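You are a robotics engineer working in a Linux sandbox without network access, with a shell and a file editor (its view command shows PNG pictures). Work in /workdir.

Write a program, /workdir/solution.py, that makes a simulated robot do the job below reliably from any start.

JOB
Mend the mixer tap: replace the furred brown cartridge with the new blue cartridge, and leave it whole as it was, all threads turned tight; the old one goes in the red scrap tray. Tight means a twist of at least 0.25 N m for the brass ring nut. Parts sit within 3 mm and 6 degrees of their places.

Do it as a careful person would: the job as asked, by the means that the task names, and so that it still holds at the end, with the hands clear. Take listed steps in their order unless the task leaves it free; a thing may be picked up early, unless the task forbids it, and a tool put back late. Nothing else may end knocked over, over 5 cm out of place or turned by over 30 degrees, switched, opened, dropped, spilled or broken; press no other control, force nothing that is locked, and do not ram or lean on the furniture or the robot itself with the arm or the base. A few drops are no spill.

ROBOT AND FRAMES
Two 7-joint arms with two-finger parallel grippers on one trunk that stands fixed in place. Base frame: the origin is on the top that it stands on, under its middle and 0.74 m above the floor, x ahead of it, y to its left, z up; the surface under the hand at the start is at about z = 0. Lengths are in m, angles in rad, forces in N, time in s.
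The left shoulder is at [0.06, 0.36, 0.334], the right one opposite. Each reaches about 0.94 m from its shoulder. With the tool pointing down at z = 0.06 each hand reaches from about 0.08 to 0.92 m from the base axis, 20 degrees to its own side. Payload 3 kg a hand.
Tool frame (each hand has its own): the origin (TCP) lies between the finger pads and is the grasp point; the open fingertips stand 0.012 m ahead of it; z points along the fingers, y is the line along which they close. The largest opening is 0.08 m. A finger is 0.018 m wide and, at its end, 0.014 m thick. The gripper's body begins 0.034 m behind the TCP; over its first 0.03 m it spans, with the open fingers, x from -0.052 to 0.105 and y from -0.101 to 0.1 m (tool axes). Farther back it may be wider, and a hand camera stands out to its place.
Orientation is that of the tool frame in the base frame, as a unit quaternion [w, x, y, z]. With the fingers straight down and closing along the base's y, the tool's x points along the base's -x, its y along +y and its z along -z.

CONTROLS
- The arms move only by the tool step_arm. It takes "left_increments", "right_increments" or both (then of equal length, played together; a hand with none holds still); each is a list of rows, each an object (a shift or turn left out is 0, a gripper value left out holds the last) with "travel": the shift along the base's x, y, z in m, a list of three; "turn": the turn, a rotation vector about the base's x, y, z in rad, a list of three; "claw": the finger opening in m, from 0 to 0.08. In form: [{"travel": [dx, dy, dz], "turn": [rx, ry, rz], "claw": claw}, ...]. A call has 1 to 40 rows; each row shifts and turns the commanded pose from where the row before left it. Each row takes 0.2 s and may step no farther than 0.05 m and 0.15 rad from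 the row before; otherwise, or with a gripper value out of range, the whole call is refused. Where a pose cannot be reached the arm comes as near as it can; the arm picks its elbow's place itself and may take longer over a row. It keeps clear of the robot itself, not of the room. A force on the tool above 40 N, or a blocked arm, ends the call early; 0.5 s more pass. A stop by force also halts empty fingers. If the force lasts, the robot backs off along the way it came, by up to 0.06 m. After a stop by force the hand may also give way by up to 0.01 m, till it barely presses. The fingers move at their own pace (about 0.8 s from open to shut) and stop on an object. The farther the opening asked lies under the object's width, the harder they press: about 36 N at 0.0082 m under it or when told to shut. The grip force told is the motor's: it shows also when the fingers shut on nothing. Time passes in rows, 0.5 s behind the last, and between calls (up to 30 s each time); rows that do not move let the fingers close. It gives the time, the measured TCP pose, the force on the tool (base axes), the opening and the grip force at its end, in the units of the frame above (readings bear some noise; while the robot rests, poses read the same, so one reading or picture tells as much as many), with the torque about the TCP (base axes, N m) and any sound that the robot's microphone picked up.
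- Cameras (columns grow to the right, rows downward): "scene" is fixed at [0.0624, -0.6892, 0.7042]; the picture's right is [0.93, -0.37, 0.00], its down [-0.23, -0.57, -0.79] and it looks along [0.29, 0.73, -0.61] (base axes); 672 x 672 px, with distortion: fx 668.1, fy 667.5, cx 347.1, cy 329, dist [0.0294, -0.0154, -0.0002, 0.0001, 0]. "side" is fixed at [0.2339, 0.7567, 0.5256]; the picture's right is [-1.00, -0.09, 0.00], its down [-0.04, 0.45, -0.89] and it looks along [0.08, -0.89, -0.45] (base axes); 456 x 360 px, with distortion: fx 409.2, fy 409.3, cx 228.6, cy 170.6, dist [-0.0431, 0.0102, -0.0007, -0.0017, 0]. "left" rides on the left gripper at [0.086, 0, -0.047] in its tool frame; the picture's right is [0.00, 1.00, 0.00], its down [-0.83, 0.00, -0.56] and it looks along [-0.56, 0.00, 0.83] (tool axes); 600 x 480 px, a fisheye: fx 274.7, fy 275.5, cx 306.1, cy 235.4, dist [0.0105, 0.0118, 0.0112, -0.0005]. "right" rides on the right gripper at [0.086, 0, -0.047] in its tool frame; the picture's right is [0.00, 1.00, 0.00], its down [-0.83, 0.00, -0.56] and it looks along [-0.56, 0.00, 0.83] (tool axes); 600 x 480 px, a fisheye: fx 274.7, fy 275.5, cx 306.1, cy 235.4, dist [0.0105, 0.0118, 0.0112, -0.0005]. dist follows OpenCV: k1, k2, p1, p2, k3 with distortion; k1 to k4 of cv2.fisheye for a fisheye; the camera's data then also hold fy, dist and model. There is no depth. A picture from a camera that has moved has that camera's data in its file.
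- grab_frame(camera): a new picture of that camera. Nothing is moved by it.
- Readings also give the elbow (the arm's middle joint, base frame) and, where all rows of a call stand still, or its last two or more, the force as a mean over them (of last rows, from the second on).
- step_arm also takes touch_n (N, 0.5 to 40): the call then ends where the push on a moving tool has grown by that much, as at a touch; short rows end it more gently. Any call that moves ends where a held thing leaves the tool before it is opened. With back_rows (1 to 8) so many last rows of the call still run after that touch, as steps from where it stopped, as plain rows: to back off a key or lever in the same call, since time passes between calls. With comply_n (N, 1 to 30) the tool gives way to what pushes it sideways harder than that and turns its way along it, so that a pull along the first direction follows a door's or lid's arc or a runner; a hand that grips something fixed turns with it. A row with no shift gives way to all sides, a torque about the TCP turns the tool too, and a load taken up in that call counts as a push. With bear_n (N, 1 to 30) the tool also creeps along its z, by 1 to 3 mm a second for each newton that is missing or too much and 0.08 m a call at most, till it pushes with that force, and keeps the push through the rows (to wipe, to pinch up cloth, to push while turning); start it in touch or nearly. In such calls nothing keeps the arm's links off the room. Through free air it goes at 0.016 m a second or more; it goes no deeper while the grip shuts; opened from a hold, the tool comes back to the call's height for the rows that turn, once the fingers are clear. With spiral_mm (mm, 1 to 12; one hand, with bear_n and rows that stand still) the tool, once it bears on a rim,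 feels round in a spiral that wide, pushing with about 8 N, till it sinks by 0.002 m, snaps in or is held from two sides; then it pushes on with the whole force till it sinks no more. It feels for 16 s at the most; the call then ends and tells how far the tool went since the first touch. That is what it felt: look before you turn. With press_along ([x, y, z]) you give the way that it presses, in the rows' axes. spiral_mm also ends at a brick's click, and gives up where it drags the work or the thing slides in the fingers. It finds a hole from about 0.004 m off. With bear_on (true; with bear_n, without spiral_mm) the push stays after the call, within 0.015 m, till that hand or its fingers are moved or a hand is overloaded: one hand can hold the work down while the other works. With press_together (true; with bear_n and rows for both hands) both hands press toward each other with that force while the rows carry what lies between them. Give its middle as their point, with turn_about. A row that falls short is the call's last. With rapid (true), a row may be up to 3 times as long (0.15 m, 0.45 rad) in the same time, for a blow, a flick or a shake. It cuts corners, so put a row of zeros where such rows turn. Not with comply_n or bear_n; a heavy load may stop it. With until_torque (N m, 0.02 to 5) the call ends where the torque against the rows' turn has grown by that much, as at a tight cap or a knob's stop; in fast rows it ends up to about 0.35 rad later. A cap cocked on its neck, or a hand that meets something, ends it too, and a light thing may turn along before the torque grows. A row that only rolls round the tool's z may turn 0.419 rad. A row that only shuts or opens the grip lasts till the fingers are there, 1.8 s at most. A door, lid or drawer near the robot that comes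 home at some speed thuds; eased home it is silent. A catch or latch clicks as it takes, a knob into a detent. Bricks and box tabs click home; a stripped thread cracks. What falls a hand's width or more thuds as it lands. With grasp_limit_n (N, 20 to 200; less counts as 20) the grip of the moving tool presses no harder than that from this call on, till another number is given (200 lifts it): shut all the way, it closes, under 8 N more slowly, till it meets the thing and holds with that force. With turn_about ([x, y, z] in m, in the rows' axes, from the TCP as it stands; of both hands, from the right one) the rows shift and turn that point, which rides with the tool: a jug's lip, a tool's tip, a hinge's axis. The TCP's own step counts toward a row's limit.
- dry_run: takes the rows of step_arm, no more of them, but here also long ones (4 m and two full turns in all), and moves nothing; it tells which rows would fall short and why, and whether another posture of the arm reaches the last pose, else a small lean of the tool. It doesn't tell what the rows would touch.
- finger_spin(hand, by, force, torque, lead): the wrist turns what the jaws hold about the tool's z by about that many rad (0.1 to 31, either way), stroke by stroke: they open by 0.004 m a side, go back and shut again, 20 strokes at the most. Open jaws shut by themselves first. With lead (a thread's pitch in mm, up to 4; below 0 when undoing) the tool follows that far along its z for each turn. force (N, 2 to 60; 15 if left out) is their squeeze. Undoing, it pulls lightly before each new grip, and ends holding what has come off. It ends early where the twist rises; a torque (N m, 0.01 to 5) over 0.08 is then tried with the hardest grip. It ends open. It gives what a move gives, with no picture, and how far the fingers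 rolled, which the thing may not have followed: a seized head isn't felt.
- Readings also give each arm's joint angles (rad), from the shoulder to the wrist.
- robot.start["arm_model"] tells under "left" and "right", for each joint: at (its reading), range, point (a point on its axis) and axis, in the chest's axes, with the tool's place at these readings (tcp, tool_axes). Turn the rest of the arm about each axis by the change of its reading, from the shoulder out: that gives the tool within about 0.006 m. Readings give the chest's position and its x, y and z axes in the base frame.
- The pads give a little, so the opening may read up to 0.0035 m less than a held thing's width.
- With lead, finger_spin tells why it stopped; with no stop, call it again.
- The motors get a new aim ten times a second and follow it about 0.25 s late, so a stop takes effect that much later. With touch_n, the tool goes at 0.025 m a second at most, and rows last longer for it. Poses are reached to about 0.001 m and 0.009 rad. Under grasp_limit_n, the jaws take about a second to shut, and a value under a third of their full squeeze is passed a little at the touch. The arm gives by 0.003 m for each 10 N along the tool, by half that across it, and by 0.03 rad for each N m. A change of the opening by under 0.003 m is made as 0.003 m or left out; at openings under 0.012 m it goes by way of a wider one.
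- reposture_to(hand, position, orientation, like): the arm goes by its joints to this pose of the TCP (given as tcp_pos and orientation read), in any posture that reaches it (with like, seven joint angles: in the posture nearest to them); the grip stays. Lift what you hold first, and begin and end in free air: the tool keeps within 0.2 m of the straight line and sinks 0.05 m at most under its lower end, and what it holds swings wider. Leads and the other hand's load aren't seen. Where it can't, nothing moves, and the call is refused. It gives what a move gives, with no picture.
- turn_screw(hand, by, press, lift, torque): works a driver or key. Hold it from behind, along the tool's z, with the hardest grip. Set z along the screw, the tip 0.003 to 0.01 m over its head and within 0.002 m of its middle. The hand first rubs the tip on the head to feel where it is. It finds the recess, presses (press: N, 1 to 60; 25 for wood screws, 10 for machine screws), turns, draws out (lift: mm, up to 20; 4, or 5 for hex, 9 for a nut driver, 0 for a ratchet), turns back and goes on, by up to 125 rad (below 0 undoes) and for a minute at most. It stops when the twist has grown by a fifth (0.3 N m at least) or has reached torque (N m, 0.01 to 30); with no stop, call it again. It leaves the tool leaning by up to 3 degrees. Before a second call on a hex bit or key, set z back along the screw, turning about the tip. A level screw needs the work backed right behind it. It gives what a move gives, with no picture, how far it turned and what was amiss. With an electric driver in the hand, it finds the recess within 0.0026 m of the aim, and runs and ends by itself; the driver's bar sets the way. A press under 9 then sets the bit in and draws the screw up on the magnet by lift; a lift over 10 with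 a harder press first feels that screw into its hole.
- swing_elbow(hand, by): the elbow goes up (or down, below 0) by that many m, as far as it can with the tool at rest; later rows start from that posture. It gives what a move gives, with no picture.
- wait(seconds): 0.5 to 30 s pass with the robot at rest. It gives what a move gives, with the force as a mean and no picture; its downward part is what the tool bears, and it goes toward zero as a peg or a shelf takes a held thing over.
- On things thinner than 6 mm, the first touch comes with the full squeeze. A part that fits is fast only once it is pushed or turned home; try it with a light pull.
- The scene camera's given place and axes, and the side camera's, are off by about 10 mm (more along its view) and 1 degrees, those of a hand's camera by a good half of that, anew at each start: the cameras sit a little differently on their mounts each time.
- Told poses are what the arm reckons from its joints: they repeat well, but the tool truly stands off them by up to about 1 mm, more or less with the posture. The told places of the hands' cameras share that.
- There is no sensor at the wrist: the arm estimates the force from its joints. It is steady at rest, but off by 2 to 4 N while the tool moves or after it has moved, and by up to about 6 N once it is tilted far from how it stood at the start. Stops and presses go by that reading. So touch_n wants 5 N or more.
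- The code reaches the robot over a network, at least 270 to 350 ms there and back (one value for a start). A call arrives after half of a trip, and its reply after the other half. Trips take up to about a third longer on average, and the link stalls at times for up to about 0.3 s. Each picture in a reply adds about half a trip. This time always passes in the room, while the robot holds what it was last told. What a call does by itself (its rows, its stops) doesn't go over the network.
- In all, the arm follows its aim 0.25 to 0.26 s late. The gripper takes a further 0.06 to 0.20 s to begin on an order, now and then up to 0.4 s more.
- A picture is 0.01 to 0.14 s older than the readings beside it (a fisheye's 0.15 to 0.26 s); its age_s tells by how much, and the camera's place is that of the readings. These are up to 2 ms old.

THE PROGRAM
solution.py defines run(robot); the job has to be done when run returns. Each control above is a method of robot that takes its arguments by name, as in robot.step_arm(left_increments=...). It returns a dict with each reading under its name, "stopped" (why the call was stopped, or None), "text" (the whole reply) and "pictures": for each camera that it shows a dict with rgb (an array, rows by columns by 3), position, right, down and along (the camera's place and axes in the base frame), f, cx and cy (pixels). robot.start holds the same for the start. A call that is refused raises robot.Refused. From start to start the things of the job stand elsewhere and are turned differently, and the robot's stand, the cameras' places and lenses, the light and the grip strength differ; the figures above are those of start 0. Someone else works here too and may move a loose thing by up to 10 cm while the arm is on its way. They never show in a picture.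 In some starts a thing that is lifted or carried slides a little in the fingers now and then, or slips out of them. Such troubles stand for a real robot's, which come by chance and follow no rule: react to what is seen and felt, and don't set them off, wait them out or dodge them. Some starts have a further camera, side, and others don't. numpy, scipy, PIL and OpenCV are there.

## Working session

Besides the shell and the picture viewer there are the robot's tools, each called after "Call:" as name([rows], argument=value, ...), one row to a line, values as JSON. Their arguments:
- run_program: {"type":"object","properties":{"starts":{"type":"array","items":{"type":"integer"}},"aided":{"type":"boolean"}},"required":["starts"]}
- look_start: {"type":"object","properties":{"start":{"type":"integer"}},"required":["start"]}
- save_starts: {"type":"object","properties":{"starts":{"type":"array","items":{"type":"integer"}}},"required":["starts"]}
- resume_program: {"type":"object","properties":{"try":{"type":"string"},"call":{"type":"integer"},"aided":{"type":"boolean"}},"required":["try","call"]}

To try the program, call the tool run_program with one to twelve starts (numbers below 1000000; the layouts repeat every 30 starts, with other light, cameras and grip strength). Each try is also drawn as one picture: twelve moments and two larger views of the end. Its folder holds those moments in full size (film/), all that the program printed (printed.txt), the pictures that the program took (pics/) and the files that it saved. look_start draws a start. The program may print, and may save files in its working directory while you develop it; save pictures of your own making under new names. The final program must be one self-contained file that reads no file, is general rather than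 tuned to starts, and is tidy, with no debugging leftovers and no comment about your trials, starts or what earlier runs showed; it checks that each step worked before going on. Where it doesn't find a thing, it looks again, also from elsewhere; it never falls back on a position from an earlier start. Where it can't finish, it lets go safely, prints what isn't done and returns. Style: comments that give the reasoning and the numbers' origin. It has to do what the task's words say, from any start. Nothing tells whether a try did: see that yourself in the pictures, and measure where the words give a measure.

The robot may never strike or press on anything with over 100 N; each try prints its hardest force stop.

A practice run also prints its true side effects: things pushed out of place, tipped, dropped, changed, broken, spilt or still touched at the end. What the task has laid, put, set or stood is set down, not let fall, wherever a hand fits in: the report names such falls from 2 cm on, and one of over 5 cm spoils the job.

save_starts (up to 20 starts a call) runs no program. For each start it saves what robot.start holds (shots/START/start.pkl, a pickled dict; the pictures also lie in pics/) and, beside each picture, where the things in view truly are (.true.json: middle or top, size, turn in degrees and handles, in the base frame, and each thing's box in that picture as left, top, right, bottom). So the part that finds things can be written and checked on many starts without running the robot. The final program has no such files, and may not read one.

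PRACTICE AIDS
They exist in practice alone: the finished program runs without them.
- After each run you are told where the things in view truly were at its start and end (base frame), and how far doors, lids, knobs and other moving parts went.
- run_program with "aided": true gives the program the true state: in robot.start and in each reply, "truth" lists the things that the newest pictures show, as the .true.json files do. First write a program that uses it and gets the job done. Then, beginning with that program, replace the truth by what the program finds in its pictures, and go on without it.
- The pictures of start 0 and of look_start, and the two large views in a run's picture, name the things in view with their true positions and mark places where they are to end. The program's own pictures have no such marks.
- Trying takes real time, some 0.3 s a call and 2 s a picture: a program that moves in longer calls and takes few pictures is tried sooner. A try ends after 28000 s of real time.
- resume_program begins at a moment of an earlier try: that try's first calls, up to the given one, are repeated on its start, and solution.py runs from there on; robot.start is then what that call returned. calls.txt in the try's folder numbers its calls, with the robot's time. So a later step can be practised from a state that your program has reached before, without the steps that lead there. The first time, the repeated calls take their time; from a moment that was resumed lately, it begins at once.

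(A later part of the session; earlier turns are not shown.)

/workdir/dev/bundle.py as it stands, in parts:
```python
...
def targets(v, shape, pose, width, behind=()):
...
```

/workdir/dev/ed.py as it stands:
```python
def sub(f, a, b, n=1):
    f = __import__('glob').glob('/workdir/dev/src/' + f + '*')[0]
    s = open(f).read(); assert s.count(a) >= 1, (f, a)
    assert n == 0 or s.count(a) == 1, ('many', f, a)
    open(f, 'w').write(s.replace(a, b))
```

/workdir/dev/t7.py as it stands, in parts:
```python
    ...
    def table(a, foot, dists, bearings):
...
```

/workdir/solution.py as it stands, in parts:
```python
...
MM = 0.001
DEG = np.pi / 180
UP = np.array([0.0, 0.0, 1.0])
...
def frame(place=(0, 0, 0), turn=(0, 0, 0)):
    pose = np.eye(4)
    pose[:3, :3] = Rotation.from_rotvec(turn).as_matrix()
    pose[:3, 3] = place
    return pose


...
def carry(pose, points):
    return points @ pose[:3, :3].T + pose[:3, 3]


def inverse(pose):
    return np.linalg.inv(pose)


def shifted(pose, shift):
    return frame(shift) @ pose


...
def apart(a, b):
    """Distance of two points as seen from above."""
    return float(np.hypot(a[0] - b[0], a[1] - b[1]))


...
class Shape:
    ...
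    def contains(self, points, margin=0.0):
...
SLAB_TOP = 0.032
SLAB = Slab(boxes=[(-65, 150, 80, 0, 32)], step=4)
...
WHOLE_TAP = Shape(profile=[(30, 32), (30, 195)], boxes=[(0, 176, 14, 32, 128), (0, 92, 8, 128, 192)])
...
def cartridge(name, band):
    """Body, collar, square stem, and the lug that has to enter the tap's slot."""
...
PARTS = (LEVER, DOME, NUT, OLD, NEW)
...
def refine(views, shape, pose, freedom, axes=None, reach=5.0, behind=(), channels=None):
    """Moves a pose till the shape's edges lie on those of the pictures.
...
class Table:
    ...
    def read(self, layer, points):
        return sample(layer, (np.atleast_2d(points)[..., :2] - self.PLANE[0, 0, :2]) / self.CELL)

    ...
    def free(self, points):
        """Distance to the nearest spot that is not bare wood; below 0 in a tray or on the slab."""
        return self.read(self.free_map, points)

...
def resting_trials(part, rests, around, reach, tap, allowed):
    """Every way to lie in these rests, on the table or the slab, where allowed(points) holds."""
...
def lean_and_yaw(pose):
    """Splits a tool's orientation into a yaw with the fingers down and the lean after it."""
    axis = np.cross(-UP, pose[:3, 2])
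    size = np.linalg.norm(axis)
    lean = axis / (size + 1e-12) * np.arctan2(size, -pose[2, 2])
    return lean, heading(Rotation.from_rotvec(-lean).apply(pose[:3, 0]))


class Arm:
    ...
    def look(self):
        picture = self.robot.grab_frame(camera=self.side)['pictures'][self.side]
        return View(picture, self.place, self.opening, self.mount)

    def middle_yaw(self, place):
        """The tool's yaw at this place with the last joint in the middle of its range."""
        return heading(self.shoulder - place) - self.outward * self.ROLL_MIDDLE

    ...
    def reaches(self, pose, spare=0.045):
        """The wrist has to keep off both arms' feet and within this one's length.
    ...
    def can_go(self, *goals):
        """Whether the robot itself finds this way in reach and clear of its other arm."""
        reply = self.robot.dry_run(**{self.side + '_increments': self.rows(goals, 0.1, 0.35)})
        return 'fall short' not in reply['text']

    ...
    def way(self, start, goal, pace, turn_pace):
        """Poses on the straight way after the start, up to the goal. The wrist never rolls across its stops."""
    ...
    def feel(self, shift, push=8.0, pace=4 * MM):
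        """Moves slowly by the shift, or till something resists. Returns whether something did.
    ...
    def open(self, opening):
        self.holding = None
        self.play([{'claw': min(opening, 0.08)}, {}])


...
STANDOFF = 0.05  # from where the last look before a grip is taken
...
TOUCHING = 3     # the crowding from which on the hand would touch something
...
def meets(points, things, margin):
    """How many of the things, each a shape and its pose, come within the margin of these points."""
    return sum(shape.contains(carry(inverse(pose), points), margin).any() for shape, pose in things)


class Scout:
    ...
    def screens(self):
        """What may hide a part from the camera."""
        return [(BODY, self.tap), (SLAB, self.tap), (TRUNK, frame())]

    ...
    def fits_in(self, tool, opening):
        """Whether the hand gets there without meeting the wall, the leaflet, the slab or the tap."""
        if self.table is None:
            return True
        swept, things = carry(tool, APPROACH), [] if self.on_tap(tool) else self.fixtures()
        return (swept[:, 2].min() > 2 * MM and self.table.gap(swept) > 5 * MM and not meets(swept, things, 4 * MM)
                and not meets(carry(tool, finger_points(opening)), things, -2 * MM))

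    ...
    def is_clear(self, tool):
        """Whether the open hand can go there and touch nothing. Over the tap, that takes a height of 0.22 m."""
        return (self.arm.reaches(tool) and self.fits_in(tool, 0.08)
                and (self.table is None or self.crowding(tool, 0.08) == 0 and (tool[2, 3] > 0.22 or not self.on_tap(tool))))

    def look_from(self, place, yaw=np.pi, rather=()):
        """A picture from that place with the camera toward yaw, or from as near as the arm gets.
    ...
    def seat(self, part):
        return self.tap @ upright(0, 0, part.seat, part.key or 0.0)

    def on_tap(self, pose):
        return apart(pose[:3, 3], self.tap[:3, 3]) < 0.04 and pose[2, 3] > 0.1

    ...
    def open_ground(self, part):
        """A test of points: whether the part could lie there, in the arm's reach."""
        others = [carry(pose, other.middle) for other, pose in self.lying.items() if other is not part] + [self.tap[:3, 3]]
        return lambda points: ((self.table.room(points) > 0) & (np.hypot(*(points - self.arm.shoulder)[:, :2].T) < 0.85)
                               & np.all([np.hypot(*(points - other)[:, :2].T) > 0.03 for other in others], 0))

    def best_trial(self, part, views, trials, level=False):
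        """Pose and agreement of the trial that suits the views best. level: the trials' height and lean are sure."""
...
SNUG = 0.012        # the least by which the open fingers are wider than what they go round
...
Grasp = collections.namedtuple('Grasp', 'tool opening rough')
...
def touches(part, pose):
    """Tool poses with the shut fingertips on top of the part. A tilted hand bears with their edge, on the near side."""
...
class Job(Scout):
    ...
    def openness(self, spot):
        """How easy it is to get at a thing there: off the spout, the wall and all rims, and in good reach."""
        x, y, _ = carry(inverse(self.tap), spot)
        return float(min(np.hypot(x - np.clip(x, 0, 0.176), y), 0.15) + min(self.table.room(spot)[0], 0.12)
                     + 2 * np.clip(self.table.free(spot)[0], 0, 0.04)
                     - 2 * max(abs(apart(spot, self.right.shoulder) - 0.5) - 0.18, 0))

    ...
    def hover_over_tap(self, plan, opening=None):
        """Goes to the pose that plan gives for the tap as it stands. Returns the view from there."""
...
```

```bash
cd /workdir/dev; cat final.py; cat src/p0*.py src/p1*.py src/p2*.py src/p3*.py
```

```text
"""builds ../solution.py without the development hooks and log lines"""
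import ast, glob, re
text = ''.join(open(f).read() for f in sorted(glob.glob('/workdir/dev/src/p*.py')))
lines = text.split('\n')
drop = set()
for node in ast.walk(ast.parse(text)):
    if isinstance(node, ast.Expr) and isinstance(node.value, ast.Call) and getattr(node.value.func, 'id', '') == 'log':
        drop |= set(range(node.lineno - 1, node.end_lineno))
text = '\n'.join(l for i, l in enumerate(lines) if i not in drop).rstrip('\n') + '\n'
text = re.sub(r'\n{4,}', '\n\n\n', text)
ast.parse(text)
assert not re.search(r'(?<![.\w])log\(', text)
open('/workdir/solution.py', 'w').write(text)
print(len(text.split('\n')), 'lines; longest', max(map(len, text.split('\n'))))
"""Mends the mixer tap: the furred cartridge goes into the red tray, the blue one into the tap.

The right arm does all the work and sees by its hand's camera alone.
 1. It finds the tap by its granite slab, corrects the camera's mount on the slab's speckles,
    maps the free table top, and finds the red tray and the blue cartridge.
 2. It takes off lever, dome and ring nut, stands each on a free spot, and sets the old
    cartridge down in the red tray.
 3. It puts in the new cartridge with its lug in the slot, screws the nut down till the measured
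    twist is enough, and presses dome and lever home till they snap.
Parts are found by fitting the edges of their shapes to the pictures: before each grip, in the
fingers before each fitting, and once more on their seats. A step that fails begins again with a
new look, so a part that has been moved or has slipped is searched for and taken up again.
"""
import collections
import contextlib
import itertools

import cv2
import numpy as np
from scipy.optimize import least_squares
from scipy.spatial.transform import Rotation

MM = 0.001
DEG = np.pi / 180
UP = np.array([0.0, 0.0, 1.0])


# --------------------------------------------------------------------------------------------
# Frames. A pose is a 4 x 4 matrix; lengths are in m and angles in rad unless MM or DEG says so.
# --------------------------------------------------------------------------------------------

def frame(place=(0, 0, 0), turn=(0, 0, 0)):
    pose = np.eye(4)
    pose[:3, :3] = Rotation.from_rotvec(turn).as_matrix()
    pose[:3, 3] = place
    return pose


def upright(x, y, z=0.0, yaw=0.0):
    return frame((x, y, z), (0, 0, yaw))


def carry(pose, points):
    return points @ pose[:3, :3].T + pose[:3, 3]


def inverse(pose):
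    return np.linalg.inv(pose)


def shifted(pose, shift):
    return frame(shift) @ pose


def turned(pose, turn, about):
    """The pose after a turn (base axes) about a point."""
    return frame(about, turn) @ frame(-about) @ pose


def heading(vector):
    return float(np.arctan2(vector[1], vector[0]))


def toward(angle):
    return np.array([np.cos(angle), np.sin(angle), 0.0])


def wrap(angle):
    return (angle + np.pi) % (2 * np.pi) - np.pi


def apart(a, b):
    """Distance of two points as seen from above."""
    return float(np.hypot(a[0] - b[0], a[1] - b[1]))


def grid(xs, ys, z):
    x, y = np.meshgrid(xs, ys)
    return np.stack([x, y, np.full_like(x, z)], -1)


# --------------------------------------------------------------------------------------------
# Shapes. Each has its origin at the foot of its axis and x toward its arm, lug or spout.
# --------------------------------------------------------------------------------------------

class Shape:
    """A turned body with boxes on it, and the edges that it shows. Given in mm.

    profile: (radius, height) from the foot up; bore: the same for the hollow inside it.
    rings: (radius, height) of its circular edges. boxes: (x from, x to, half width, z from, z to).
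    lines: further edges, as pairs of points. step: the spacing of the points on the edges.
    """

    def __init__(self, profile=(), bore=(), rings=(), boxes=(), lines=(), step=2.5):
        self.profile = np.array(profile, float).reshape(-1, 2) * MM
        self.bore = np.array(bore, float).reshape(-1, 2) * MM
        self.boxes = np.array(boxes, float).reshape(-1, 5) * MM
        self.step = step * MM
        lines = [np.array(line, float) * MM for line in lines]
        for x0, x1, half, z0, z1 in self.boxes:
            corners = np.array([(x, y, z) for x in (x0, x1) for y in (-half, half) for z in (z0, z1)])
            lines += [corners[[i, i | bit]] for i in range(8) for bit in (1, 2, 4) if not i & bit]
        self.fixed = [self.along(*line) for line in lines]
        for radius, z in np.array(rings, float).reshape(-1, 2) * MM:
            a = np.linspace(0, 2 * np.pi, int(2 * np.pi * radius / self.step), endpoint=False)
            self.fixed.append(np.column_stack([radius * np.cos(a), radius * np.sin(a), z + 0 * a,
                                               -np.sin(a), np.cos(a), 0 * a]))

    def along(self, a, b):
        """Rows of (point, direction) along a straight edge."""
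        length = np.linalg.norm(b - a)
        count = max(1, round(length / self.step))
        shares = (np.arange(count)[:, None] + 0.5) / count
        return np.hstack([a + shares * (b - a), np.tile((b - a) / length, (count, 1))])

    def contains(self, points, margin=0.0):
        x, y, z = np.moveaxis(points, -1, 0)
        inside = np.zeros(x.shape, bool)
        if len(self.profile):
            radii, heights = self.profile.T
            inside |= ((z > heights[0] - margin) & (z < heights[-1] + margin)
                       & (np.hypot(x, y) < np.interp(z, heights, radii) + margin))
        for x0, x1, half, z0, z1 in self.boxes:
            inside |= ((x > x0 - margin) & (x < x1 + margin) & (abs(y) < half + margin)
                       & (z > z0 - margin) & (z < z1 + margin))
        return inside

    def hides(self, points, eye):
        """Which points this shape hides from the eye: each ray is walked for 15 cm."""
        rays = eye - points
        rays /= np.linalg.norm(rays, axis=1, keepdims=True)
        walk = points[:, None] + np.geomspace(1 * MM, 0.15, 26)[:, None] * rays[:, None]
        solid = self.contains(walk, -0.3 * MM)
        if len(self.bore):
            radii, heights = self.bore.T
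            solid &= np.hypot(walk[..., 0], walk[..., 1]) > np.interp(walk[..., 2], heights, radii + 0.3 * MM)
        return solid.any(1)

    def edges(self, eye):
        """Points and directions of the edges seen from the eye, outlines of round walls included."""
        rows = list(self.fixed)
        for (r0, z0), (r1, z1) in zip(self.profile, self.profile[1:]):
            graze = (r0 + (r1 - r0) * (eye[2] - z0) / max(z1 - z0, 1e-9)) / np.hypot(*eye[:2])
            if z1 - z0 > 5 * MM and abs(graze) < 1:
                for side in (-1, 1):
                    out = toward(heading(eye) + side * np.arccos(graze))
                    rows.append(self.along(r0 * out + z0 * UP, r1 * out + z1 * UP))
        rows = np.vstack(rows)
        rows = rows[~self.hides(rows[:, :3], eye)]
        return rows[:, :3], rows[:, 3:]


class Slab(Shape):
    """The granite plate. Only its outline against the wood is a usable edge."""

    def edges(self, eye):
        x0, x1, half, _, top = self.boxes[0]
        corners = np.array([(x0, -half, 0), (x1, -half, 0), (x1, half, 0), (x0, half, 0)])
        rows = []
        for a, b in zip(corners, np.roll(corners, -1, 0)):
            lift = top * UP * (np.cross(b - a, eye - a)[2] > 0)  # from outside, the foot's edge shows
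            rows.append(self.along(a + lift, b + lift)[2:-2])
        rows = np.vstack(rows)
        return rows[:, :3], rows[:, 3:]


def polygon(x, y, z, radius, sides):
    corners = [(x, y, z) + radius * toward(angle + np.pi / sides) for angle in np.linspace(0, 2 * np.pi, sides + 1)]
    return list(zip(corners, corners[1:]))


class Part:
    """A loose part; heights are in mm, on its axis.

    width: across the fingers. grips: the TCP's height when it is taken standing and lying.
    seat: its foot's height above the table when fitted. mouth: that where it begins to engage.
    rests: its poses on a level top, as (turn in degrees, height of its origin); upright first.
    holds: (x, z) of places where it can be pinched when there is no room for a proper grip.
    key: the way its x points when fitted, from the spout's; None if it is round.
    """

    def __init__(self, name, shape, width, grips, seat, mouth, rests, holds, key=None):
        self.name, self.shape, self.key = name, shape, key
        self.holds = np.insert(holds, 1, 0, axis=1) * MM
        self.width, self.grip, self.low_grip, self.seat, self.mouth = np.array([width, *grips, seat, mouth]) * MM
        self.rests = [frame(height * MM * UP, np.array(turn) * DEG) for turn, height in rests]
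        self.points = np.vstack(shape.fixed)[:, :3]
        self.middle = (self.points.min(0) + self.points.max(0)) / 2
        # Propped up on a rim or an edge, it is pitched from one of its rests, with one end on the top.
        pitched = [frame(turn=(0, pitch * DEG, 0)) @ rest for rest in self.rests for pitch in (-36, -24, -12, 12, 24, 36)]
        self.leans = [shifted(pose, -self.lowest(pose) * UP) for pose in pitched]

    def lowest(self, pose):
        return carry(pose, self.points)[:, 2].min()


# All sizes were measured on this make of tap, by fitting these shapes to close views of it.
SLAB_TOP = 0.032
SLAB = Slab(boxes=[(-65, 150, 80, 0, 32)], step=4)
BODY = Shape(profile=[(27, 32), (27, 120), (22.5, 120.1), (22.5, 138)], boxes=[(0, 176, 14, 70, 128)])
WHOLE_TAP = Shape(profile=[(30, 32), (30, 195)], boxes=[(0, 176, 14, 32, 128), (0, 92, 8, 128, 192)])
TRUNK = Shape(profile=[(48, 0), (48, 60)], boxes=[(-60, 76, 32, 0, 130)])  # the robot's own, at the base's origin

# The lever's arm has rounded edges, which show as double lines, and two dots; its hub has a square socket.
LEVER = Part('lever', Shape(profile=[(15.8, 0), (15.8, 22), (13.5, 24)], bore=[(5, 14), (-1, 14.1)],
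                            rings=[(15.8, 0), (15.8, 22), (13.5, 24)], boxes=[(14, 92, 7.5, 16, 20.5)],
                            lines=[[(15, y, 22), (90, y, 22)] for y in (-5.6, 5.6)] + [[(90, -5.6, 22), (90, 5.6, 22)]]
                            + polygon(26, 3, 22.4, 2.2, 6) + polygon(26, -3, 22.4, 2.2, 6) + polygon(0, 0, 0, 7.2, 4)),
             width=32, grips=(17, 0), seat=168, mouth=182, key=0.0, holds=[(0, 11), (40, 19), (60, 19), (80, 19)],
             rests=[((0, 11, 0), 3), ((90, 4.2, -4.2), 16), ((-90, 4.2, 4.2), 16), ((180, 0, -2.4), 24)])
DOME = Part('dome', Shape(profile=[(28.5, 0), (28.3, 37.5), (19.9, 46)], bore=[(26.5, 37), (13, 44)],
                          rings=[(28.5, 0), (26.5, 0), (28, 37.5), (19.9, 46), (13, 46)]),
            width=56, grips=(36, 24), seat=120, mouth=156, holds=[(0, 19)],
            rests=[((0, 0, 0), 0), ((0, 90, 0), 28), ((0, 180, 0), 46)])
NUT = Part('ring nut', Shape(profile=[(25.1, 0), (25.1, 27), (24.2, 28)], bore=[(22, 24), (12.1, 24.1)],
                             rings=[(25.1, 0), (22, 0), (25.1, 27), (24.2, 28), (12.1, 28)]),
           width=50, grips=(23, 16), seat=128, mouth=152, holds=[(0, 14)],
           rests=[((0, 0, 0), 0), ((0, 90, 0), 25), ((0, 180, 0), 28)])


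def cartridge(name, band):
    """Body, collar, square stem, and the lug that has to enter the tap's slot."""
    shape = Shape(profile=[(17.7, 1.5), (17.7, 39.3), (11.6, 40), (11.6, 50)],
                  rings=[(17.7, 1.5), (17.7, 39.3), (11.6, 40), (10.6, 50), *band],
                  boxes=[(-4.8, 4.8, 4.8, 50, 69.5), (16.9, 20.9, 2.6, 8.7, 22.2)])
    return Part(name, shape, width=34, grips=(42, 35), seat=112, mouth=138, key=-90 * DEG, holds=[(0, 20), (0, 62)],
                rests=[((0, 0, 0), 0), ((0, -90, 0), 17)])


OLD = cartridge('old cartridge', band=[])
NEW = cartridge('new cartridge', band=[(17.9, 7.2), (17.9, 10.8)])
PARTS = (LEVER, DOME, NUT, OLD, NEW)
LUG = Shape(boxes=[(17.9, 20.9, 2.6, 13, 22.2)], step=1)  # what shows of it above the white band


# --------------------------------------------------------------------------------------------
# Pictures of a hand's camera
# --------------------------------------------------------------------------------------------

# The camera's nominal pose in the tool frame, as the robot's description gives it.
CAMERA = np.array([[0, -0.8265, -0.5630, 0.0858],
                   [1, 0, 0, 0],
                   [0, -0.5630, 0.8265, -0.0473],
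                   [0, 0, 0, 1]])
# Brightness and two colour differences; colour counts double, as shadows hardly change it.
OPPONENT = np.array([[0.58, 0.58, 0.58], [1.41, 0, -1.41], [-0.82, 1.63, -0.82]], np.float32)


def blur(image, sigma):
    return cv2.GaussianBlur(image, (0, 0), sigma)


def sample(image, pixels):
    """The image's values at an array of (column, row); zero outside it."""
    pixels = pixels.astype(np.float32)
    flat = pixels.reshape(-1, pixels.shape[-2], 2)
    values = cv2.remap(image, flat[..., 0], flat[..., 1], cv2.INTER_LINEAR)
    return values.reshape(pixels.shape[:-1] + image.shape[2:])


def tints(rgb):
    """Red over green and green over blue, as logarithms: they don't depend on the brightness."""
    logs = np.log(rgb + 4)
    return logs[..., :2] - logs[..., 1:]


class View:
    """One picture with its camera's pose. mount is the arm's own, shared correction of CAMERA."""

    def __init__(self, picture, tcp, opening, mount):
        self.rgb = picture['rgb'].astype(np.float32)
        self.focal = np.array([picture['f'], picture['fy']])
        self.centre = np.array([picture['cx'], picture['cy']])
        self.dist = np.array(picture['dist'], float)
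        self.mount = mount
        axes = np.column_stack([picture['right'], picture['down'], picture['along']])
        self.tool = frame(tcp, Rotation.from_matrix(axes @ CAMERA[:3, :3].T).as_rotvec())
        self.clear = self.clear_of_hand(opening)
        # Contrast relative to the brightness around, so that edges in shadow count alike.
        self.contrast = blur(self.rgb, 0.7) @ OPPONENT.T / (blur(self.rgb.mean(2), 10) + 25)[..., None]
        self.ridges = self.edge_field()
        self.tints = tints(blur(self.rgb, 1))

    def camera(self, mount=None):
        mount = self.mount if mount is None else mount
        return self.tool @ CAMERA @ frame(mount[:3], mount[3:])

    def eye(self):
        return self.camera()[:3, 3]

    def bend(self, angle):
        square, k = angle * angle, self.dist
        return 1 + square * (k[0] + square * (k[1] + square * (k[2] + square * k[3])))

    def pixels(self, points):
        seen = carry(inverse(self.camera()), points)
        off_axis = np.hypot(seen[..., 0], seen[..., 1]) + 1e-12
        angle = np.minimum(np.arctan2(off_axis, seen[..., 2]), 1.6)
        return seen[..., :2] * (angle * self.bend(angle) / off_axis)[..., None] * self.focal + self.centre

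    def rays(self, pixels):
        """Unit rays in the camera's frame."""
        flat = (pixels - self.centre) / self.focal
        bent = np.hypot(flat[..., 0], flat[..., 1])[..., None] + 1e-12
        angle = bent
        for _ in range(10):
            angle = bent / self.bend(angle)
        return np.concatenate([np.sin(angle) * flat / bent, np.cos(angle)], -1)

    def meet(self, rays, z, mount=None):
        """Where camera rays meet the level plane at height z."""
        camera = self.camera(mount)
        rays = rays @ camera[:3, :3].T
        return camera[:3, 3] + rays * (z - camera[2, 3]) / rays[..., 2:]

    def clear_of_hand(self, opening):
        """1 where the picture shows the room: inside the lens's circle, off the palm and fingers."""
        rows, columns = self.rgb.shape[:2]
        rays = self.rays(grid(np.arange(columns * 1.0), np.arange(rows * 1.0), 0)[..., :2])
        in_tool = rays @ CAMERA[:3, :3].T
        # The lens shows 63 degrees round its axis; the palm begins 73 degrees from the fingers' way.
        clear = (rays[..., 2] > np.cos(63 * DEG)) & (-in_tool[..., 0] < np.tan(73 * DEG) * in_tool[..., 2])
        clear = clear.astype(np.float32)
        for side in (-1, 1):
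            for y0, y1, z0, z1 in ((2, 18, -12, 15), (8, 26, -22, 0), (14, 34, -34, -14)):  # tip to root
                corners = np.array([(x, side * (opening / 2 / MM + y), z)
                                    for x in (-12, 12) for y in (y0, y1) for z in (z0, z1)]) * MM
                outline = cv2.convexHull(self.pixels(carry(self.tool, corners)).astype(np.int32))
                cv2.fillConvexPoly(clear, outline, 0)
        return clear

    def edge_field(self):
        """Per pixel (cos, sin) of twice the edge normal's angle, as long as the edge is distinct."""
        dx = cv2.Sobel(self.contrast, -1, 1, 0, scale=0.125)
        dy = cv2.Sobel(self.contrast, -1, 0, 1, scale=0.125)
        field = np.dstack([(dx * dx - dy * dy).sum(2), (2 * dx * dy).sum(2)])
        field /= ((dx * dx + dy * dy).sum(2) + 0.04 ** 2)[..., None]
        # Taking off the wider mean removes the wood's grain and soft shadows, and keeps thin edges.
        return (blur(field, 0.8) - 0.7 * blur(field, 5)) * self.clear[..., None]

    def outline(self, shape, pose, behind=()):
        """The shape's visible edges: points in the base frame, their pixels and pixel normals.

        behind lists (shape, pose) of things that may stand in the way.
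        """
        eye = self.eye()
        points, ways = shape.edges(carry(inverse(pose), eye))
        points, ways = carry(pose, points), ways @ pose[:3, :3].T
        for other, where in behind:
            back = inverse(where)
            shown = ~other.hides(carry(back, points), carry(back, eye))
            points, ways = points[shown], ways[shown]
        pixels = self.pixels(points)
        tangents = self.pixels(points + 0.1 * MM * ways) - pixels
        normals = tangents[:, ::-1] * (1, -1) / (np.linalg.norm(tangents, axis=1, keepdims=True) + 1e-12)
        return points, pixels, normals

    def agreement(self, pixels, normals):
        """How well the picture's edges run as the normals say, point by point (1 at best)."""
        twice = np.stack([normals[:, 0] ** 2 - normals[:, 1] ** 2, 2 * normals[:, 0] * normals[:, 1]], -1)
        return (sample(self.ridges, pixels) * twice).sum(-1)


def weakest(agreement, normals, expected):
    """The mean agreement of the edges that run the way that agrees least.

    So a tray's or the leaflet's straight edge can't pass for a part. expected is the sum of
    n n' over the normals that should show; three more in each way keep a few points from deciding.
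    """
    sizes, ways = np.linalg.eigh(expected + 3 * np.eye(2))
    x, y = (normals @ ways / np.sqrt(sizes)).T
    return (agreement @ (x * x + y * y) - np.hypot(agreement @ (x * x - y * y), agreement @ (2 * x * y))) / 2


def refine(views, shape, pose, freedom, axes=None, reach=5.0, behind=(), channels=None):
    """Moves a pose till the shape's edges lie on those of the pictures.

    freedom: how far it may be off, as three shifts and three turns in the axes given (the base's
    if none), about its own origin. reach: how far to look for edges, in pixels.
    Returns the pose and the agreement of its edges.
    """
    axes = np.eye(3) if axes is None else axes
    freedom = np.array(freedom, float)
    moved = np.zeros(6)
    for width in (reach, reach / 2, 1.5, 1.5):
        offsets = np.arange(-2 * width, 2 * width + 0.1, 0.5)
        slopes, strengths = [], []
        for view in views:
            points, pixels, normals = view.outline(shape, pose, behind)
            shown = sample(view.clear, pixels) > 0.99 if len(points) else []
            if not np.any(shown):
                continue
            points, pixels, normals = points[shown], pixels[shown], normals[shown]
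            motions = list(axes.T) + [np.cross(axis, points - pose[:3, 3]) for axis in axes.T]
            slopes.append(np.column_stack([((view.pixels(points + 1e-5 * motion) - pixels) * normals).sum(1)
                                           for motion in motions]) * freedom / 1e-5)
            across = pixels[:, None] + offsets[:, None] * normals[:, None]
            image = view.contrast if channels is None else channels(view)
            # The step across the edge, averaged along it: texture cancels, a true edge doesn't.
            step = sum(sign * sample(image, across + (0.5 * sign * normals + k * normals[:, ::-1] * (1, -1))[:, None])
                       for sign in (-1, 1) for k in (-2, -1, 0, 1, 2)) / 5
            step = (step.reshape(len(points), len(offsets), -1) ** 2).sum(2)
            strengths.append((step / (step.max(1, keepdims=True) + 0.03 ** 2)) ** 2)
        if not slopes:
            return pose, 0.0
        slopes, strengths = np.vstack(slopes), np.vstack(strengths)
        change = np.zeros(6)
        for spread in np.geomspace(width, max(width / 2, 0.9), 8):
            pull = strengths * np.exp(-0.5 * ((offsets - (slopes @ change)[:, None]) / spread) ** 2)
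            total = pull.sum(1) + 1e-9
            trust = total / (total + 1.0) / spread ** 2
            change = np.linalg.solve((slopes.T * trust) @ slopes + np.eye(6),
                                     (slopes.T * trust) @ (pull @ offsets / total) - moved)
        moved += change
        change *= freedom
        place = pose[:3, 3] + axes @ change[:3]
        pose = frame(turn=axes @ change[3:]) @ pose
        pose[:3, 3] = place
    return pose, rate(views, shape, pose, behind)


def rate(views, shape, pose, behind=()):
    """The agreement of the shape's edges at this pose; hidden ones count as half a miss."""
    total = 0.0
    for view in views:
        _, pixels, normals = view.outline(shape, pose, behind)
        if len(pixels):
            every = view.outline(shape, pose)[2]
            expected = ((normals.T * sample(view.clear, pixels)) @ normals + every.T @ every) / 2
            total += weakest(view.agreement(pixels, normals), normals, expected)
    return total / len(views)


def scan(view, shape, pose, shifts, behind=()):
    """The agreement with the picture for the pose moved by each of these small shifts."""
    points, pixels, normals = view.outline(shape, pose, behind)
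    if len(points) < 30:
        return np.zeros(len(shifts))
    slopes = np.stack([view.pixels(points + MM * axis) - pixels for axis in np.eye(3)]) / MM
    moved = pixels + (shifts @ slopes.reshape(3, -1)).reshape(len(shifts), -1, 2)
    return weakest(view.agreement(moved, normals), normals, normals.T @ normals + 5 * np.eye(2))
```

```bash
cd /workdir/dev; cat src/p4*.py
```

```text
# --------------------------------------------------------------------------------------------
# The tap, known by its granite slab; the slab also serves to correct the camera's mount
# --------------------------------------------------------------------------------------------

SPECKLE_CELL = 0.5 * MM
SPECKLE_PLANE = grid(np.arange(-0.10, 0.185, SPECKLE_CELL), np.arange(-0.115, 0.115, SPECKLE_CELL), SLAB_TOP)


def spot_tap(view):
    """Poses that the tap may have, to about 1 cm: its slab is a speckled, grey rectangle."""
    cell = 3 * MM
    plane = grid(np.arange(-0.05, 0.75, cell), np.arange(-0.5, 0.5, cell), SLAB_TOP)
    pixels = view.pixels(plane)
    # Speckles change in every direction at once; wood grain and print change mainly in one.
    speckle = np.sqrt(np.maximum(cv2.cornerMinEigenVal(view.contrast[..., 0], 3, ksize=3), 0))
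    speckle = blur(sample(speckle * view.clear, pixels), 1.5)
    speckle = np.minimum(speckle / (np.percentile(speckle, 97) + 1e-6), 1)
    brown = sample(view.tints.sum(2), pixels)
    grey, wood = np.median(brown[speckle > 0.99]), np.percentile(brown[sample(view.clear, pixels) > 0], 75)
    stone = speckle * np.clip(2 - 3 * (brown - grey) / max(wood - grey, 0.2), 0, 1)
    x0, x1, half = SLAB.boxes[0, :3]
    window = grid(np.arange(-50, 51) * cell, np.arange(-50, 51) * cell, 0)
    found = []
    for yaw in np.arange(0, 180, 3) * DEG:
        beyond = (abs(carry(upright(0, 0, 0, -yaw), window)[..., :2]) - ((x1 - x0) / 2, half)).max(-1)
        inner, rim = beyond < 0, (beyond >= 0) & (beyond < 0.015)
        match = cv2.filter2D(stone.astype(np.float32), -1, (inner / inner.sum() - rim / rim.sum()).astype(np.float32))
        _, score, _, (column, row) = cv2.minMaxLoc(match)
        found.append((score, upright(*plane[row, column, :2], 0, yaw)))
    peaks = [found[i] for i in range(len(found)) if found[i - 1][0] <= found[i][0] >= found[(i + 1) % len(found)][0]]
    return [middle @ upright(0, 0, 0, flip) @ frame((-(x0 + x1) / 2, 0, 0))
            for score, middle in sorted(peaks, key=lambda peak: -peak[0])[:3] if score > 0.2 for flip in (0, np.pi)]


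def fit_slab(views, tap, reach=5.0):
    """Lays the slab's outline on the step from grey stone to brown wood. Returns pose and agreement."""
    stone = carry(tap, grid(np.linspace(-0.04, 0.13, 40), np.array([-0.06, -0.05, 0.05, 0.06]), SLAB_TOP))

    def brownness(view):
        red, _, blue = blur(view.rgb, 0.8).transpose(2, 0, 1)
        cast = np.exp(np.median(tints(sample(view.rgb, view.pixels(stone))).sum(-1)))
        return 2 * (red - cast * blue) / (blur(view.rgb.mean(2), 10) + 25)

    return refine(views, SLAB, tap, (0.02, 0.02, 0, 0, 0, 0.1), reach=reach, behind=[(WHOLE_TAP, tap)], channels=brownness)


def speckle_map(view, tap):
    """The slab's pattern as seen from straight above, freed of shading."""
    image = sample(view.rgb.mean(2), view.pixels(carry(tap, SPECKLE_PLANE)))
    image = blur(image, 1) - blur(image, 8)
    return image / np.sqrt(blur(image * image, 12) + 4)


def match_speckles(one, other, reach):
    """Pairs of points (tap frame) where two speckle maps show the same, at most reach cells apart."""
    def summit(before, at, after):
        return 0.5 * (before - after) / min(before - 2 * at + after, -1e-9)

    half, pairs = 16, []
    rim = half + reach
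    for row in range(86, one.shape[0] - 85, 24):
        for column in range(86, one.shape[1] - 85, 24):
            patch = one[row - half:row + half + 1, column - half:column + half + 1]
            match = cv2.matchTemplate(other[row - rim:row + rim + 1, column - rim:column + rim + 1], patch,
                                      cv2.TM_CCOEFF_NORMED)
            _, best, _, (a, b) = cv2.minMaxLoc(match)
            if best > 0.7 and patch.std() > 0.3 and 0 < min(a, b) and max(a, b) < 2 * reach:
                shift = (a + summit(*match[b, a - 1:a + 2]) - reach, b + summit(*match[b - 1:b + 2, a]) - reach, 0)
                pairs.append((SPECKLE_PLANE[row, column], SPECKLE_PLANE[row, column] + np.array(shift) * SPECKLE_CELL))
    return np.reshape(pairs, (-1, 2, 3)).swapaxes(0, 1)


def calibrate(views, tap):
    """Corrects the camera's mount, which is told only to about 6 mm and 0.6 degrees.

    The speckles lie in one level plane, so with the right mount they fall on the same spots in
    every view. Returns the median distance that is left between them.
    """
    for reach in (50, 10, 4):  # the first pass has to span the errors of two views
        maps = [speckle_map(view, tap) for view in views]
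        pairs = []
        for i, j in zip(*np.triu_indices(len(views), 1)):
            spots = match_speckles(maps[i], maps[j], reach)
            if spots.shape[1] > 5:
                pairs.append([(view, view.rays(view.pixels(carry(tap, points))))
                              for view, points in zip((views[i], views[j]), spots)])
        if len(pairs) < len(views):
            return np.inf

        def gaps(mount):
            return np.concatenate([(a.meet(rays_a, SLAB_TOP, mount) - b.meet(rays_b, SLAB_TOP, mount))[:, :2].ravel()
                                   for (a, rays_a), (b, rays_b) in pairs]) / MM

        result = least_squares(gaps, views[0].mount, loss='cauchy', f_scale=0.3 if reach < 50 else 1.0, x_scale=0.005)
        views[0].mount[:] = result.x
    return float(np.median(abs(result.fun))) * MM


def track_tap(view, tap, pattern):
    """The tap's pose in this view from its remembered pattern; None unless it is within 2 cm."""
    for reach in (50, 6):
        known, seen = match_speckles(pattern, speckle_map(view, tap), reach)
        if len(known) < 12:
            return None
        result = least_squares(lambda p: (carry(upright(p[0], p[1], 0, p[2]), known) - seen)[:, :2].ravel() / MM,
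                               [*np.median(seen - known, 0)[:2], 0.0], loss='cauchy', f_scale=0.5, x_scale=0.01)
        tap = tap @ upright(*result.x[:2], 0, result.x[2])
    return tap if (abs(result.fun.reshape(-1, 2)).max(1) < 0.7).sum() >= 12 else None


# --------------------------------------------------------------------------------------------
# The table top
# --------------------------------------------------------------------------------------------

class Table:
    """A map of the bare wood, and of what stands tall: the leaflet, the wall, all that wasn't seen."""

    CELL = 5 * MM
    PLANE = grid(np.arange(-0.05, 0.9, CELL), np.arange(-0.85, 0.75, CELL), 0.0)

    def __init__(self, views, tap):
        seen = [sample(view.tints, view.pixels(self.PLANE)) for view in views]
        shown = [sample(view.clear, view.pixels(self.PLANE)) > 0.99 for view in views]
        in_tap = carry(inverse(tap), self.PLANE) + 0.01 * UP
        near = np.hypot(in_tap[..., 0], in_tap[..., 1]) < 0.35
        # The colours of stone and wood in this light; wood is the browner half of all round the tap.
        self.grey = np.median(np.vstack([t[s & SLAB.contains(in_tap)] for t, s in zip(seen, shown)]), 0)
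        around = np.vstack([t[s & near] for t, s in zip(seen, shown)])
        self.wood = np.median(around[around.sum(1) > np.median(around.sum(1))], 0)
        # What one view loses behind a thing or in a glare, another shows.
        bare = np.any([self.is_wood(t) & s for t, s in zip(seen, shown)], 0).astype(np.uint8)
        bare = cv2.morphologyEx(bare, cv2.MORPH_OPEN, np.ones((3, 3)))
        bare &= np.isin(*self.patches(bare, 0.02))
        self.free_map = self.distances(bare)
        # The leaflet hides up to half of the wall's foot.
        self.wall = np.percentile((self.PLANE[..., 0] * bare).max(1)[bare.any(1)], 75)
        self.right_edge = np.median((self.PLANE[..., 1] * bare).min(0)[bare.any(0)])
        tall = ((bare == 0) & ~SLAB.contains(in_tap, 0.02)).astype(np.uint8)
        tall = cv2.morphologyEx(tall, cv2.MORPH_OPEN, np.ones((7, 7)))
        tall = np.isin(*self.patches(tall, 0.045)).astype(np.uint8)  # the trays are smaller than that
        tall[np.hypot(self.PLANE[..., 0] - 0.03, abs(self.PLANE[..., 1]) - 0.36) < 0.09] = 1  # the arms' feet
        self.room_map = self.distances(1 - tall)

    def distances(self, mask):
        """Each cell's distance to the mask's border; below 0 outside the mask."""
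        return (cv2.distanceTransform(mask, cv2.DIST_L2, 5) - cv2.distanceTransform(1 - mask, cv2.DIST_L2, 5)) * self.CELL

    def patches(self, mask, area):
        """The mask's labelled patches, and the labels of those with at least that area."""
        _, labels, stats, _ = cv2.connectedComponentsWithStats(mask, connectivity=4)
        return labels, 1 + np.flatnonzero(stats[1:, cv2.CC_STAT_AREA] * self.CELL ** 2 > area)

    def is_wood(self, tint):
        return ((tint.sum(-1) > 0.55 * self.grey.sum() + 0.45 * self.wood.sum())
                & (abs((tint - self.wood) @ (1, -1)) < 0.25))

    def read(self, layer, points):
        return sample(layer, (np.atleast_2d(points)[..., :2] - self.PLANE[0, 0, :2]) / self.CELL)

    def room(self, points):
        """Distance to the nearest tall thing or edge; below 0 inside one."""
        return self.read(self.room_map, points)

    def free(self, points):
        """Distance to the nearest spot that is not bare wood; below 0 in a tray or on the slab."""
        return self.read(self.free_map, points)

    def gap(self, points):
        """The least distance of these points from the wall and from what else stands tall."""
        # The leaflet is 0.27 m high and leans back by 30 degrees, which leaves room above its foot.
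        room = np.maximum(self.room(points), self.room(points - points[:, 2:] * (0.52, 0, 0)))
        counted = (points[:, 2] < 0.28) & (points[:, 1] > self.right_edge + 0.1)  # the hand may overhang that edge
        return min(self.wall - points[:, 0].max(), room[counted].min(initial=1))

    def mark_taken(self, spot):
        self.free_map = np.minimum(self.free_map, np.hypot(*(self.PLANE - spot)[..., :2].T).T).astype(np.float32)

    def red_tray(self, view):
        """The middle of the scrap tray (0.13 m square), or None unless nearly all of it shows."""
        plane = self.PLANE + 0.02 * UP  # its outline is mostly that of its rim
        pixels = view.pixels(plane)
        red = (sample(view.tints, pixels) - self.wood) @ (1, -1) > 0.45
        red = (red & (sample(view.clear, pixels) > 0.99)).astype(np.uint8)
        labels, large = self.patches(red, 0.006)
        for label in large:
            cells = np.argwhere(labels == label)[:, ::-1].astype(np.float32)
            middle, sides, _ = cv2.minAreaRect(cells)
            if 0.115 < min(sides) * self.CELL and max(sides) * self.CELL < 0.16:
                return self.PLANE[0, 0] + np.array([*middle, 0]) * self.CELL
        return None
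```

```bash
cd /workdir/dev; grep -l crack /workdir/runs/0[3-5]*/log.txt | head; python final.py; awk 'length>120{print FILENAME":"FNR": "length}' src/p*.py | wc -l; awk 'length>120 && !/^ *log\(/{print FILENAME":"FNR": "$0}' src/p*.py | cut -c5- ; python -m pyflakes ../solution.py 2>&1 | head
```

```text
1987 lines; longest 133
25
p2_shapes.py:109:         pitched = [frame(turn=(0, pitch * DEG, 0)) @ rest for rest in self.rests for pitch in (-36, -24, -12, 12, 24, 36)]
p4_survey.py:44:     return refine(views, SLAB, tap, (0.02, 0.02, 0, 0, 0, 0.1), reach=reach, behind=[(WHOLE_TAP, tap)], channels=brownness)
p4_survey.py:146:         return (cv2.distanceTransform(mask, cv2.DIST_L2, 5) - cv2.distanceTransform(1 - mask, cv2.DIST_L2, 5)) * self.CELL
p6_arm.py:77:         """Two points 55 mm deep in the forearm's end. That stands 88 mm off the wrist toward the elbow and bulges to one side."""
p6_arm.py:84:         """Trip by trip, the robot turns joints 1 and 3 against each other, till one is at its end or the elbow hangs."""
p6_arm.py:143:         return [{'travel': (b - a)[:3, 3].tolist(), 'turn': Rotation.from_matrix(b[:3, :3] @ a[:3, :3].T).as_rotvec().tolist()}
p6_arm.py:199:         """Shuts the fingers on something, of that width if given. The pads give by up to 3.5 mm; a tray's rim adds 3."""
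p7_scout.py:50:         return self.screens() + [(part.shape, self.seat(part)) for part in PARTS if part not in self.lying and part is not but]
p7_scout.py:134:             if not any(np.allclose(tool, other, atol=0.2) and apart(tool[:3, 3], other[:3, 3]) < 0.025 for other in refused):
p7_scout.py:159:                 and (self.table is None or self.crowding(tool, 0.08) == 0 and (tool[2, 3] > 0.22 or not self.on_tap(tool))))
p7_scout.py:215:         close = [self.look_from(place, self.arm.middle_yaw(place) + (46 * k - 115) * DEG) for k, place in enumerate(places)]
p7_scout.py:293:         others = [carry(pose, other.middle) for other, pose in self.lying.items() if other is not part] + [self.tap[:3, 3]]
p7_scout.py:309:         fits = [self.best_trial(part, views, resting_trials(part, [rest], around, reach, self.tap, self.open_ground(part)), True)
p8_job.py:67:                 yield Grasp(tool @ frame((0, (between.min() + between.max()) / 2, 0)), min(np.ptp(between) + SNUG, 0.08), True)
p8_job.py:140:             return cost + 0.5 * abs(lean_and_yaw(inverse(held))[1]) + 7 * (not self.arm.reaches(self.seat(part) @ inverse(held)))
p8_job.py:191:                 if meets(points + shift, things, -2 * MM) or not on_slab and self.table.free(points + shift).min() < margin:
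p8_job.py:194:                 falls = on_slab and not SLAB.contains(carry(inverse(self.tap), (middle + shift) * (1, 1, 0) + 0.016 * UP), -0.012)
p8_job.py:200:         """Draws a part that can't be gripped into the open, under the shut fingertips. Returns whether there is a way."""
p8_job.py:202:             return self.arm.reaches(tool, spare=0) and self.fits_in(tool, 0) and self.crowding(tool, 0, but=part) < TOUCHING
p8_job.py:204:         starts = sorted(filter(is_free, touches(part, self.lying[part])), key=lambda tool: self.crowding(tool, 0, but=part))
p8_job.py:574:         view = self.hover_over_tap(lambda: shifted(self.arm.aim, (part.seat + part.grip + STANDOFF - self.arm.aim[2, 3]) * UP), 0.08)
p8_job.py:605:             self.arm.feel(next((step for step in steps if self.arm.can_go(shifted(self.arm.aim, step))), steps[0]), push=20)
python3.13: No module named pyflakes
```

```bash
cd /workdir/dev; rm -rf /tmp/src_051; cp -r src /tmp/src_051; python - <<'EOF'
from ed import sub
sub('p2', """        pitched = [frame(turn=(0, pitch * DEG, 0)) @ rest for rest in self.rests for pitch in (-36, -24, -12, 12, 24, 36)]
""", """        pitched = [frame(turn=(0, pitch * DEG, 0)) @ rest
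                   for rest in self.rests for pitch in (-36, -24, -12, 12, 24, 36)]
""")
sub('p4', """    return refine(views, SLAB, tap, (0.02, 0.02, 0, 0, 0, 0.1), reach=reach, behind=[(WHOLE_TAP, tap)], channels=brownness)
""", """    freedom = (0.02, 0.02, 0, 0, 0, 0.1)
    return refine(views, SLAB, tap, freedom, reach=reach, behind=[(WHOLE_TAP, tap)], channels=brownness)
""")
sub('p4', """        return (cv2.distanceTransform(mask, cv2.DIST_L2, 5) - cv2.distanceTransform(1 - mask, cv2.DIST_L2, 5)) * self.CELL
""", """        inside, outside = (cv2.distanceTransform(cells, cv2.DIST_L2, 5) for cells in (mask, 1 - mask))
        return (inside - outside) * self.CELL
""")
sub('p6', '''        """Two points 55 mm deep in the forearm's end. That stands 88 mm off the wrist toward the elbow and bulges to one side."""
''', '''        """Two points 55 mm deep in the forearm's end.

        By the arm's model, that end stands 88 mm off the wrist toward the elbow; it bulges to one side.
        """
''')
sub('p6', '''        """Trip by trip, the robot turns joints 1 and 3 against each other, till one is at its end or the elbow hangs."""
''', '''        """Move by move, the robot turns joints 1 and 3 against each other, till one is at its end (2.86 rad)."""
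''')
sub('p6', """        return [{'travel': (b - a)[:3, 3].tolist(), 'turn': Rotation.from_matrix(b[:3, :3] @ a[:3, :3].T).as_rotvec().tolist()}
""", """        return [{'travel': (b - a)[:3, 3].tolist(),
                 'turn': Rotation.from_matrix(b[:3, :3] @ a[:3, :3].T).as_rotvec().tolist()}
""")
sub('p6', '''        """Shuts the fingers on something, of that width if given. The pads give by up to 3.5 mm; a tray's rim adds 3."""
''', '''        """Shuts the fingers on something, of that width if given. The pads give by 3.5 mm; a tray's rim adds 3."""
''')
sub('p7', """        return self.screens() + [(part.shape, self.seat(part)) for part in PARTS if part not in self.lying and part is not but]
""", """        fitted = [part for part in PARTS if part not in self.lying and part is not but]
        return self.screens() + [(part.shape, self.seat(part)) for part in fitted]
""")
sub('p7', """            if not any(np.allclose(tool, other, atol=0.2) and apart(tool[:3, 3], other[:3, 3]) < 0.025 for other in refused):
""", """            if not any(np.allclose(tool, other, atol=0.2) and apart(tool[:3, 3], other[:3, 3]) < 0.025
                       for other in refused):
""")
sub('p7', """        return (self.arm.reaches(tool) and self.fits_in(tool, 0.08)
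                and (self.table is None or self.crowding(tool, 0.08) == 0 and (tool[2, 3] > 0.22 or not self.on_tap(tool))))
""", """        if not (self.arm.reaches(tool) and self.fits_in(tool, 0.08)):
            return False
        return self.table is None or self.crowding(tool, 0.08) == 0 and (tool[2, 3] > 0.22 or not self.on_tap(tool))
""")
sub('p7', """        close = [self.look_from(place, self.arm.middle_yaw(place) + (46 * k - 115) * DEG) for k, place in enumerate(places)]
""", """        rolls = np.linspace(-115, 115, 6) * DEG  # the mount's shift shows only as the hand turns
        close = [self.look_from(place, self.arm.middle_yaw(place) + roll) for place, roll in zip(places, rolls)]
""")
sub('p7', """        others = [carry(pose, other.middle) for other, pose in self.lying.items() if other is not part] + [self.tap[:3, 3]]
""", """        others = [carry(pose, other.middle) for other, pose in self.lying.items() if other is not part]
        others.append(self.tap[:3, 3])
""")
sub('p7', """        fits = [self.best_trial(part, views, resting_trials(part, [rest], around, reach, self.tap, self.open_ground(part)), True)
""", """        allowed = self.open_ground(part)
        fits = [self.best_trial(part, views, resting_trials(part, [rest], around, reach, self.tap, allowed), level=True)
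""")
sub('p8', """                yield Grasp(tool @ frame((0, (between.min() + between.max()) / 2, 0)), min(np.ptp(between) + SNUG, 0.08), True)
""", """                centred = tool @ frame((0, (between.min() + between.max()) / 2, 0))
                yield Grasp(centred, min(np.ptp(between) + SNUG, 0.08), True)
""")
sub('p8', """            return cost + 0.5 * abs(lean_and_yaw(inverse(held))[1]) + 7 * (not self.arm.reaches(self.seat(part) @ inverse(held)))
""", """            fitting = self.seat(part) @ inverse(held)
            return cost + 0.5 * abs(lean_and_yaw(inverse(held))[1]) + 7 * (not self.arm.reaches(fitting))
""")
sub('p8', """                if meets(points + shift, things, -2 * MM) or not on_slab and self.table.free(points + shift).min() < margin:
                    break
                gain = self.openness(middle + shift) - self.openness(middle) - 0.1 * far
                falls = on_slab and not SLAB.contains(carry(inverse(self.tap), (middle + shift) * (1, 1, 0) + 0.016 * UP), -0.012)
                if gain > 0.015 and (not falls or 0.015 < self.table.free(middle + shift)[0] < 0.04):
""", """                moved, end = points + shift, (middle + shift) * (1, 1, 0) + SLAB_TOP / 2 * UP
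                if meets(moved, things, -2 * MM) or not on_slab and self.table.free(moved).min() < margin:
                    break
                gain = self.openness(end) - self.openness(middle) - 0.1 * far
                falls = on_slab and not SLAB.contains(carry(inverse(self.tap), end), -0.012)
                if gain > 0.015 and (not falls or 0.015 < self.table.free(end)[0] < 0.04):
""")
sub('p8', '''        """Draws a part that can't be gripped into the open, under the shut fingertips. Returns whether there is a way."""
        def is_free(tool):
            return self.arm.reaches(tool, spare=0) and self.fits_in(tool, 0) and self.crowding(tool, 0, but=part) < TOUCHING

        starts = sorted(filter(is_free, touches(part, self.lying[part])), key=lambda tool: self.crowding(tool, 0, but=part))
''', '''        """Draws a part that can't be gripped into the open, under the shut fingertips. Returns whether it could."""
        def crowding(tool):
            return self.crowding(tool, 0, but=part)

        def is_free(tool):
            return self.arm.reaches(tool, spare=0) and self.fits_in(tool, 0) and crowding(tool) < TOUCHING

        starts = sorted(filter(is_free, touches(part, self.lying[part])), key=crowding)
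''')
sub('p8', """        view = self.hover_over_tap(lambda: shifted(self.arm.aim, (part.seat + part.grip + STANDOFF - self.arm.aim[2, 3]) * UP), 0.08)
""", """        height = part.seat + part.grip + STANDOFF
        view = self.hover_over_tap(lambda: shifted(self.arm.aim, (height - self.arm.aim[2, 3]) * UP), 0.08)
""")
sub('p8', """            self.arm.feel(next((step for step in steps if self.arm.can_go(shifted(self.arm.aim, step))), steps[0]), push=20)
""", """            possible = (step for step in steps if self.arm.can_go(shifted(self.arm.aim, step)))
            self.arm.feel(next(possible, steps[0]), push=20)
""")
open('src/p0_head.py','w').write('''"""Mends the mixer tap: the furred cartridge goes into the red tray, the blue one into the tap.

The right arm does the work and sees by its hand's camera alone.
 1. It finds the tap by its granite slab, corrects the camera's mount on the slab's speckles,
    maps the free table top, and finds the red tray and the blue cartridge.
 2. It takes off lever, dome and ring nut, stands each on a free spot, and sets the old
    cartridge down in the red tray.
 3. It puts in the new cartridge with its lug in the slot, screws the nut down till the measured
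    twist is enough, and presses dome and lever home till they snap.
Parts are found by fitting the edges of their shapes to the pictures: before each grip, in the
fingers before each fitting, and once more on their seats. A step that fails begins again with a
new look. A part that has been moved or has slipped is searched for, drawn out of a tight corner
if need be, stood up and taken again; the left arm fetches one that the right can't reach.
"""
''')
EOF
python final.py; awk 'length>120' ../solution.py; python - <<'EOF'
import ast,re
src=open('/workdir/solution.py').read()
t=ast.parse(src)
names=[n.name for n in ast.walk(t) if isinstance(n,(ast.FunctionDef,ast.ClassDef))]+[x.id for n in t.body if isinstance(n,ast.Assign) for x in ast.walk(n.targets[0]) if isinstance(x,ast.Name)]
print('unused', [n for n in set(names) if len(re.findall(r'\b'+n+r'\b',src))<2])
for f in ast.walk(t):
    if isinstance(f,ast.FunctionDef):
        st={n.id for n in ast.walk(f) if isinstance(n,ast.Name) and isinstance(n.ctx,ast.Store)}|{a.arg for a in f.args.args}
        ld={n.id for n in ast.walk(f) if isinstance(n,ast.Name) and isinstance(n.ctx,ast.Load)}
        if st-ld-{'_','self'}: print(f.name, st-ld-{'_','self'})
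EOF
grep -n -i "start [0-9]\|debug\|earlier\|pickle\|open(" ../solution.py | head -20
```

```text
2009 lines; longest 120
unused []
980:            self.open(before)
984:    def open(self, opening):
1478:        self.arm.open(opening or opening_for(self.arm.holding))
1905:        self.arm.open(0.026 if part is DOME else 0.0)  # on the dome, the fingers straddle the stem
```

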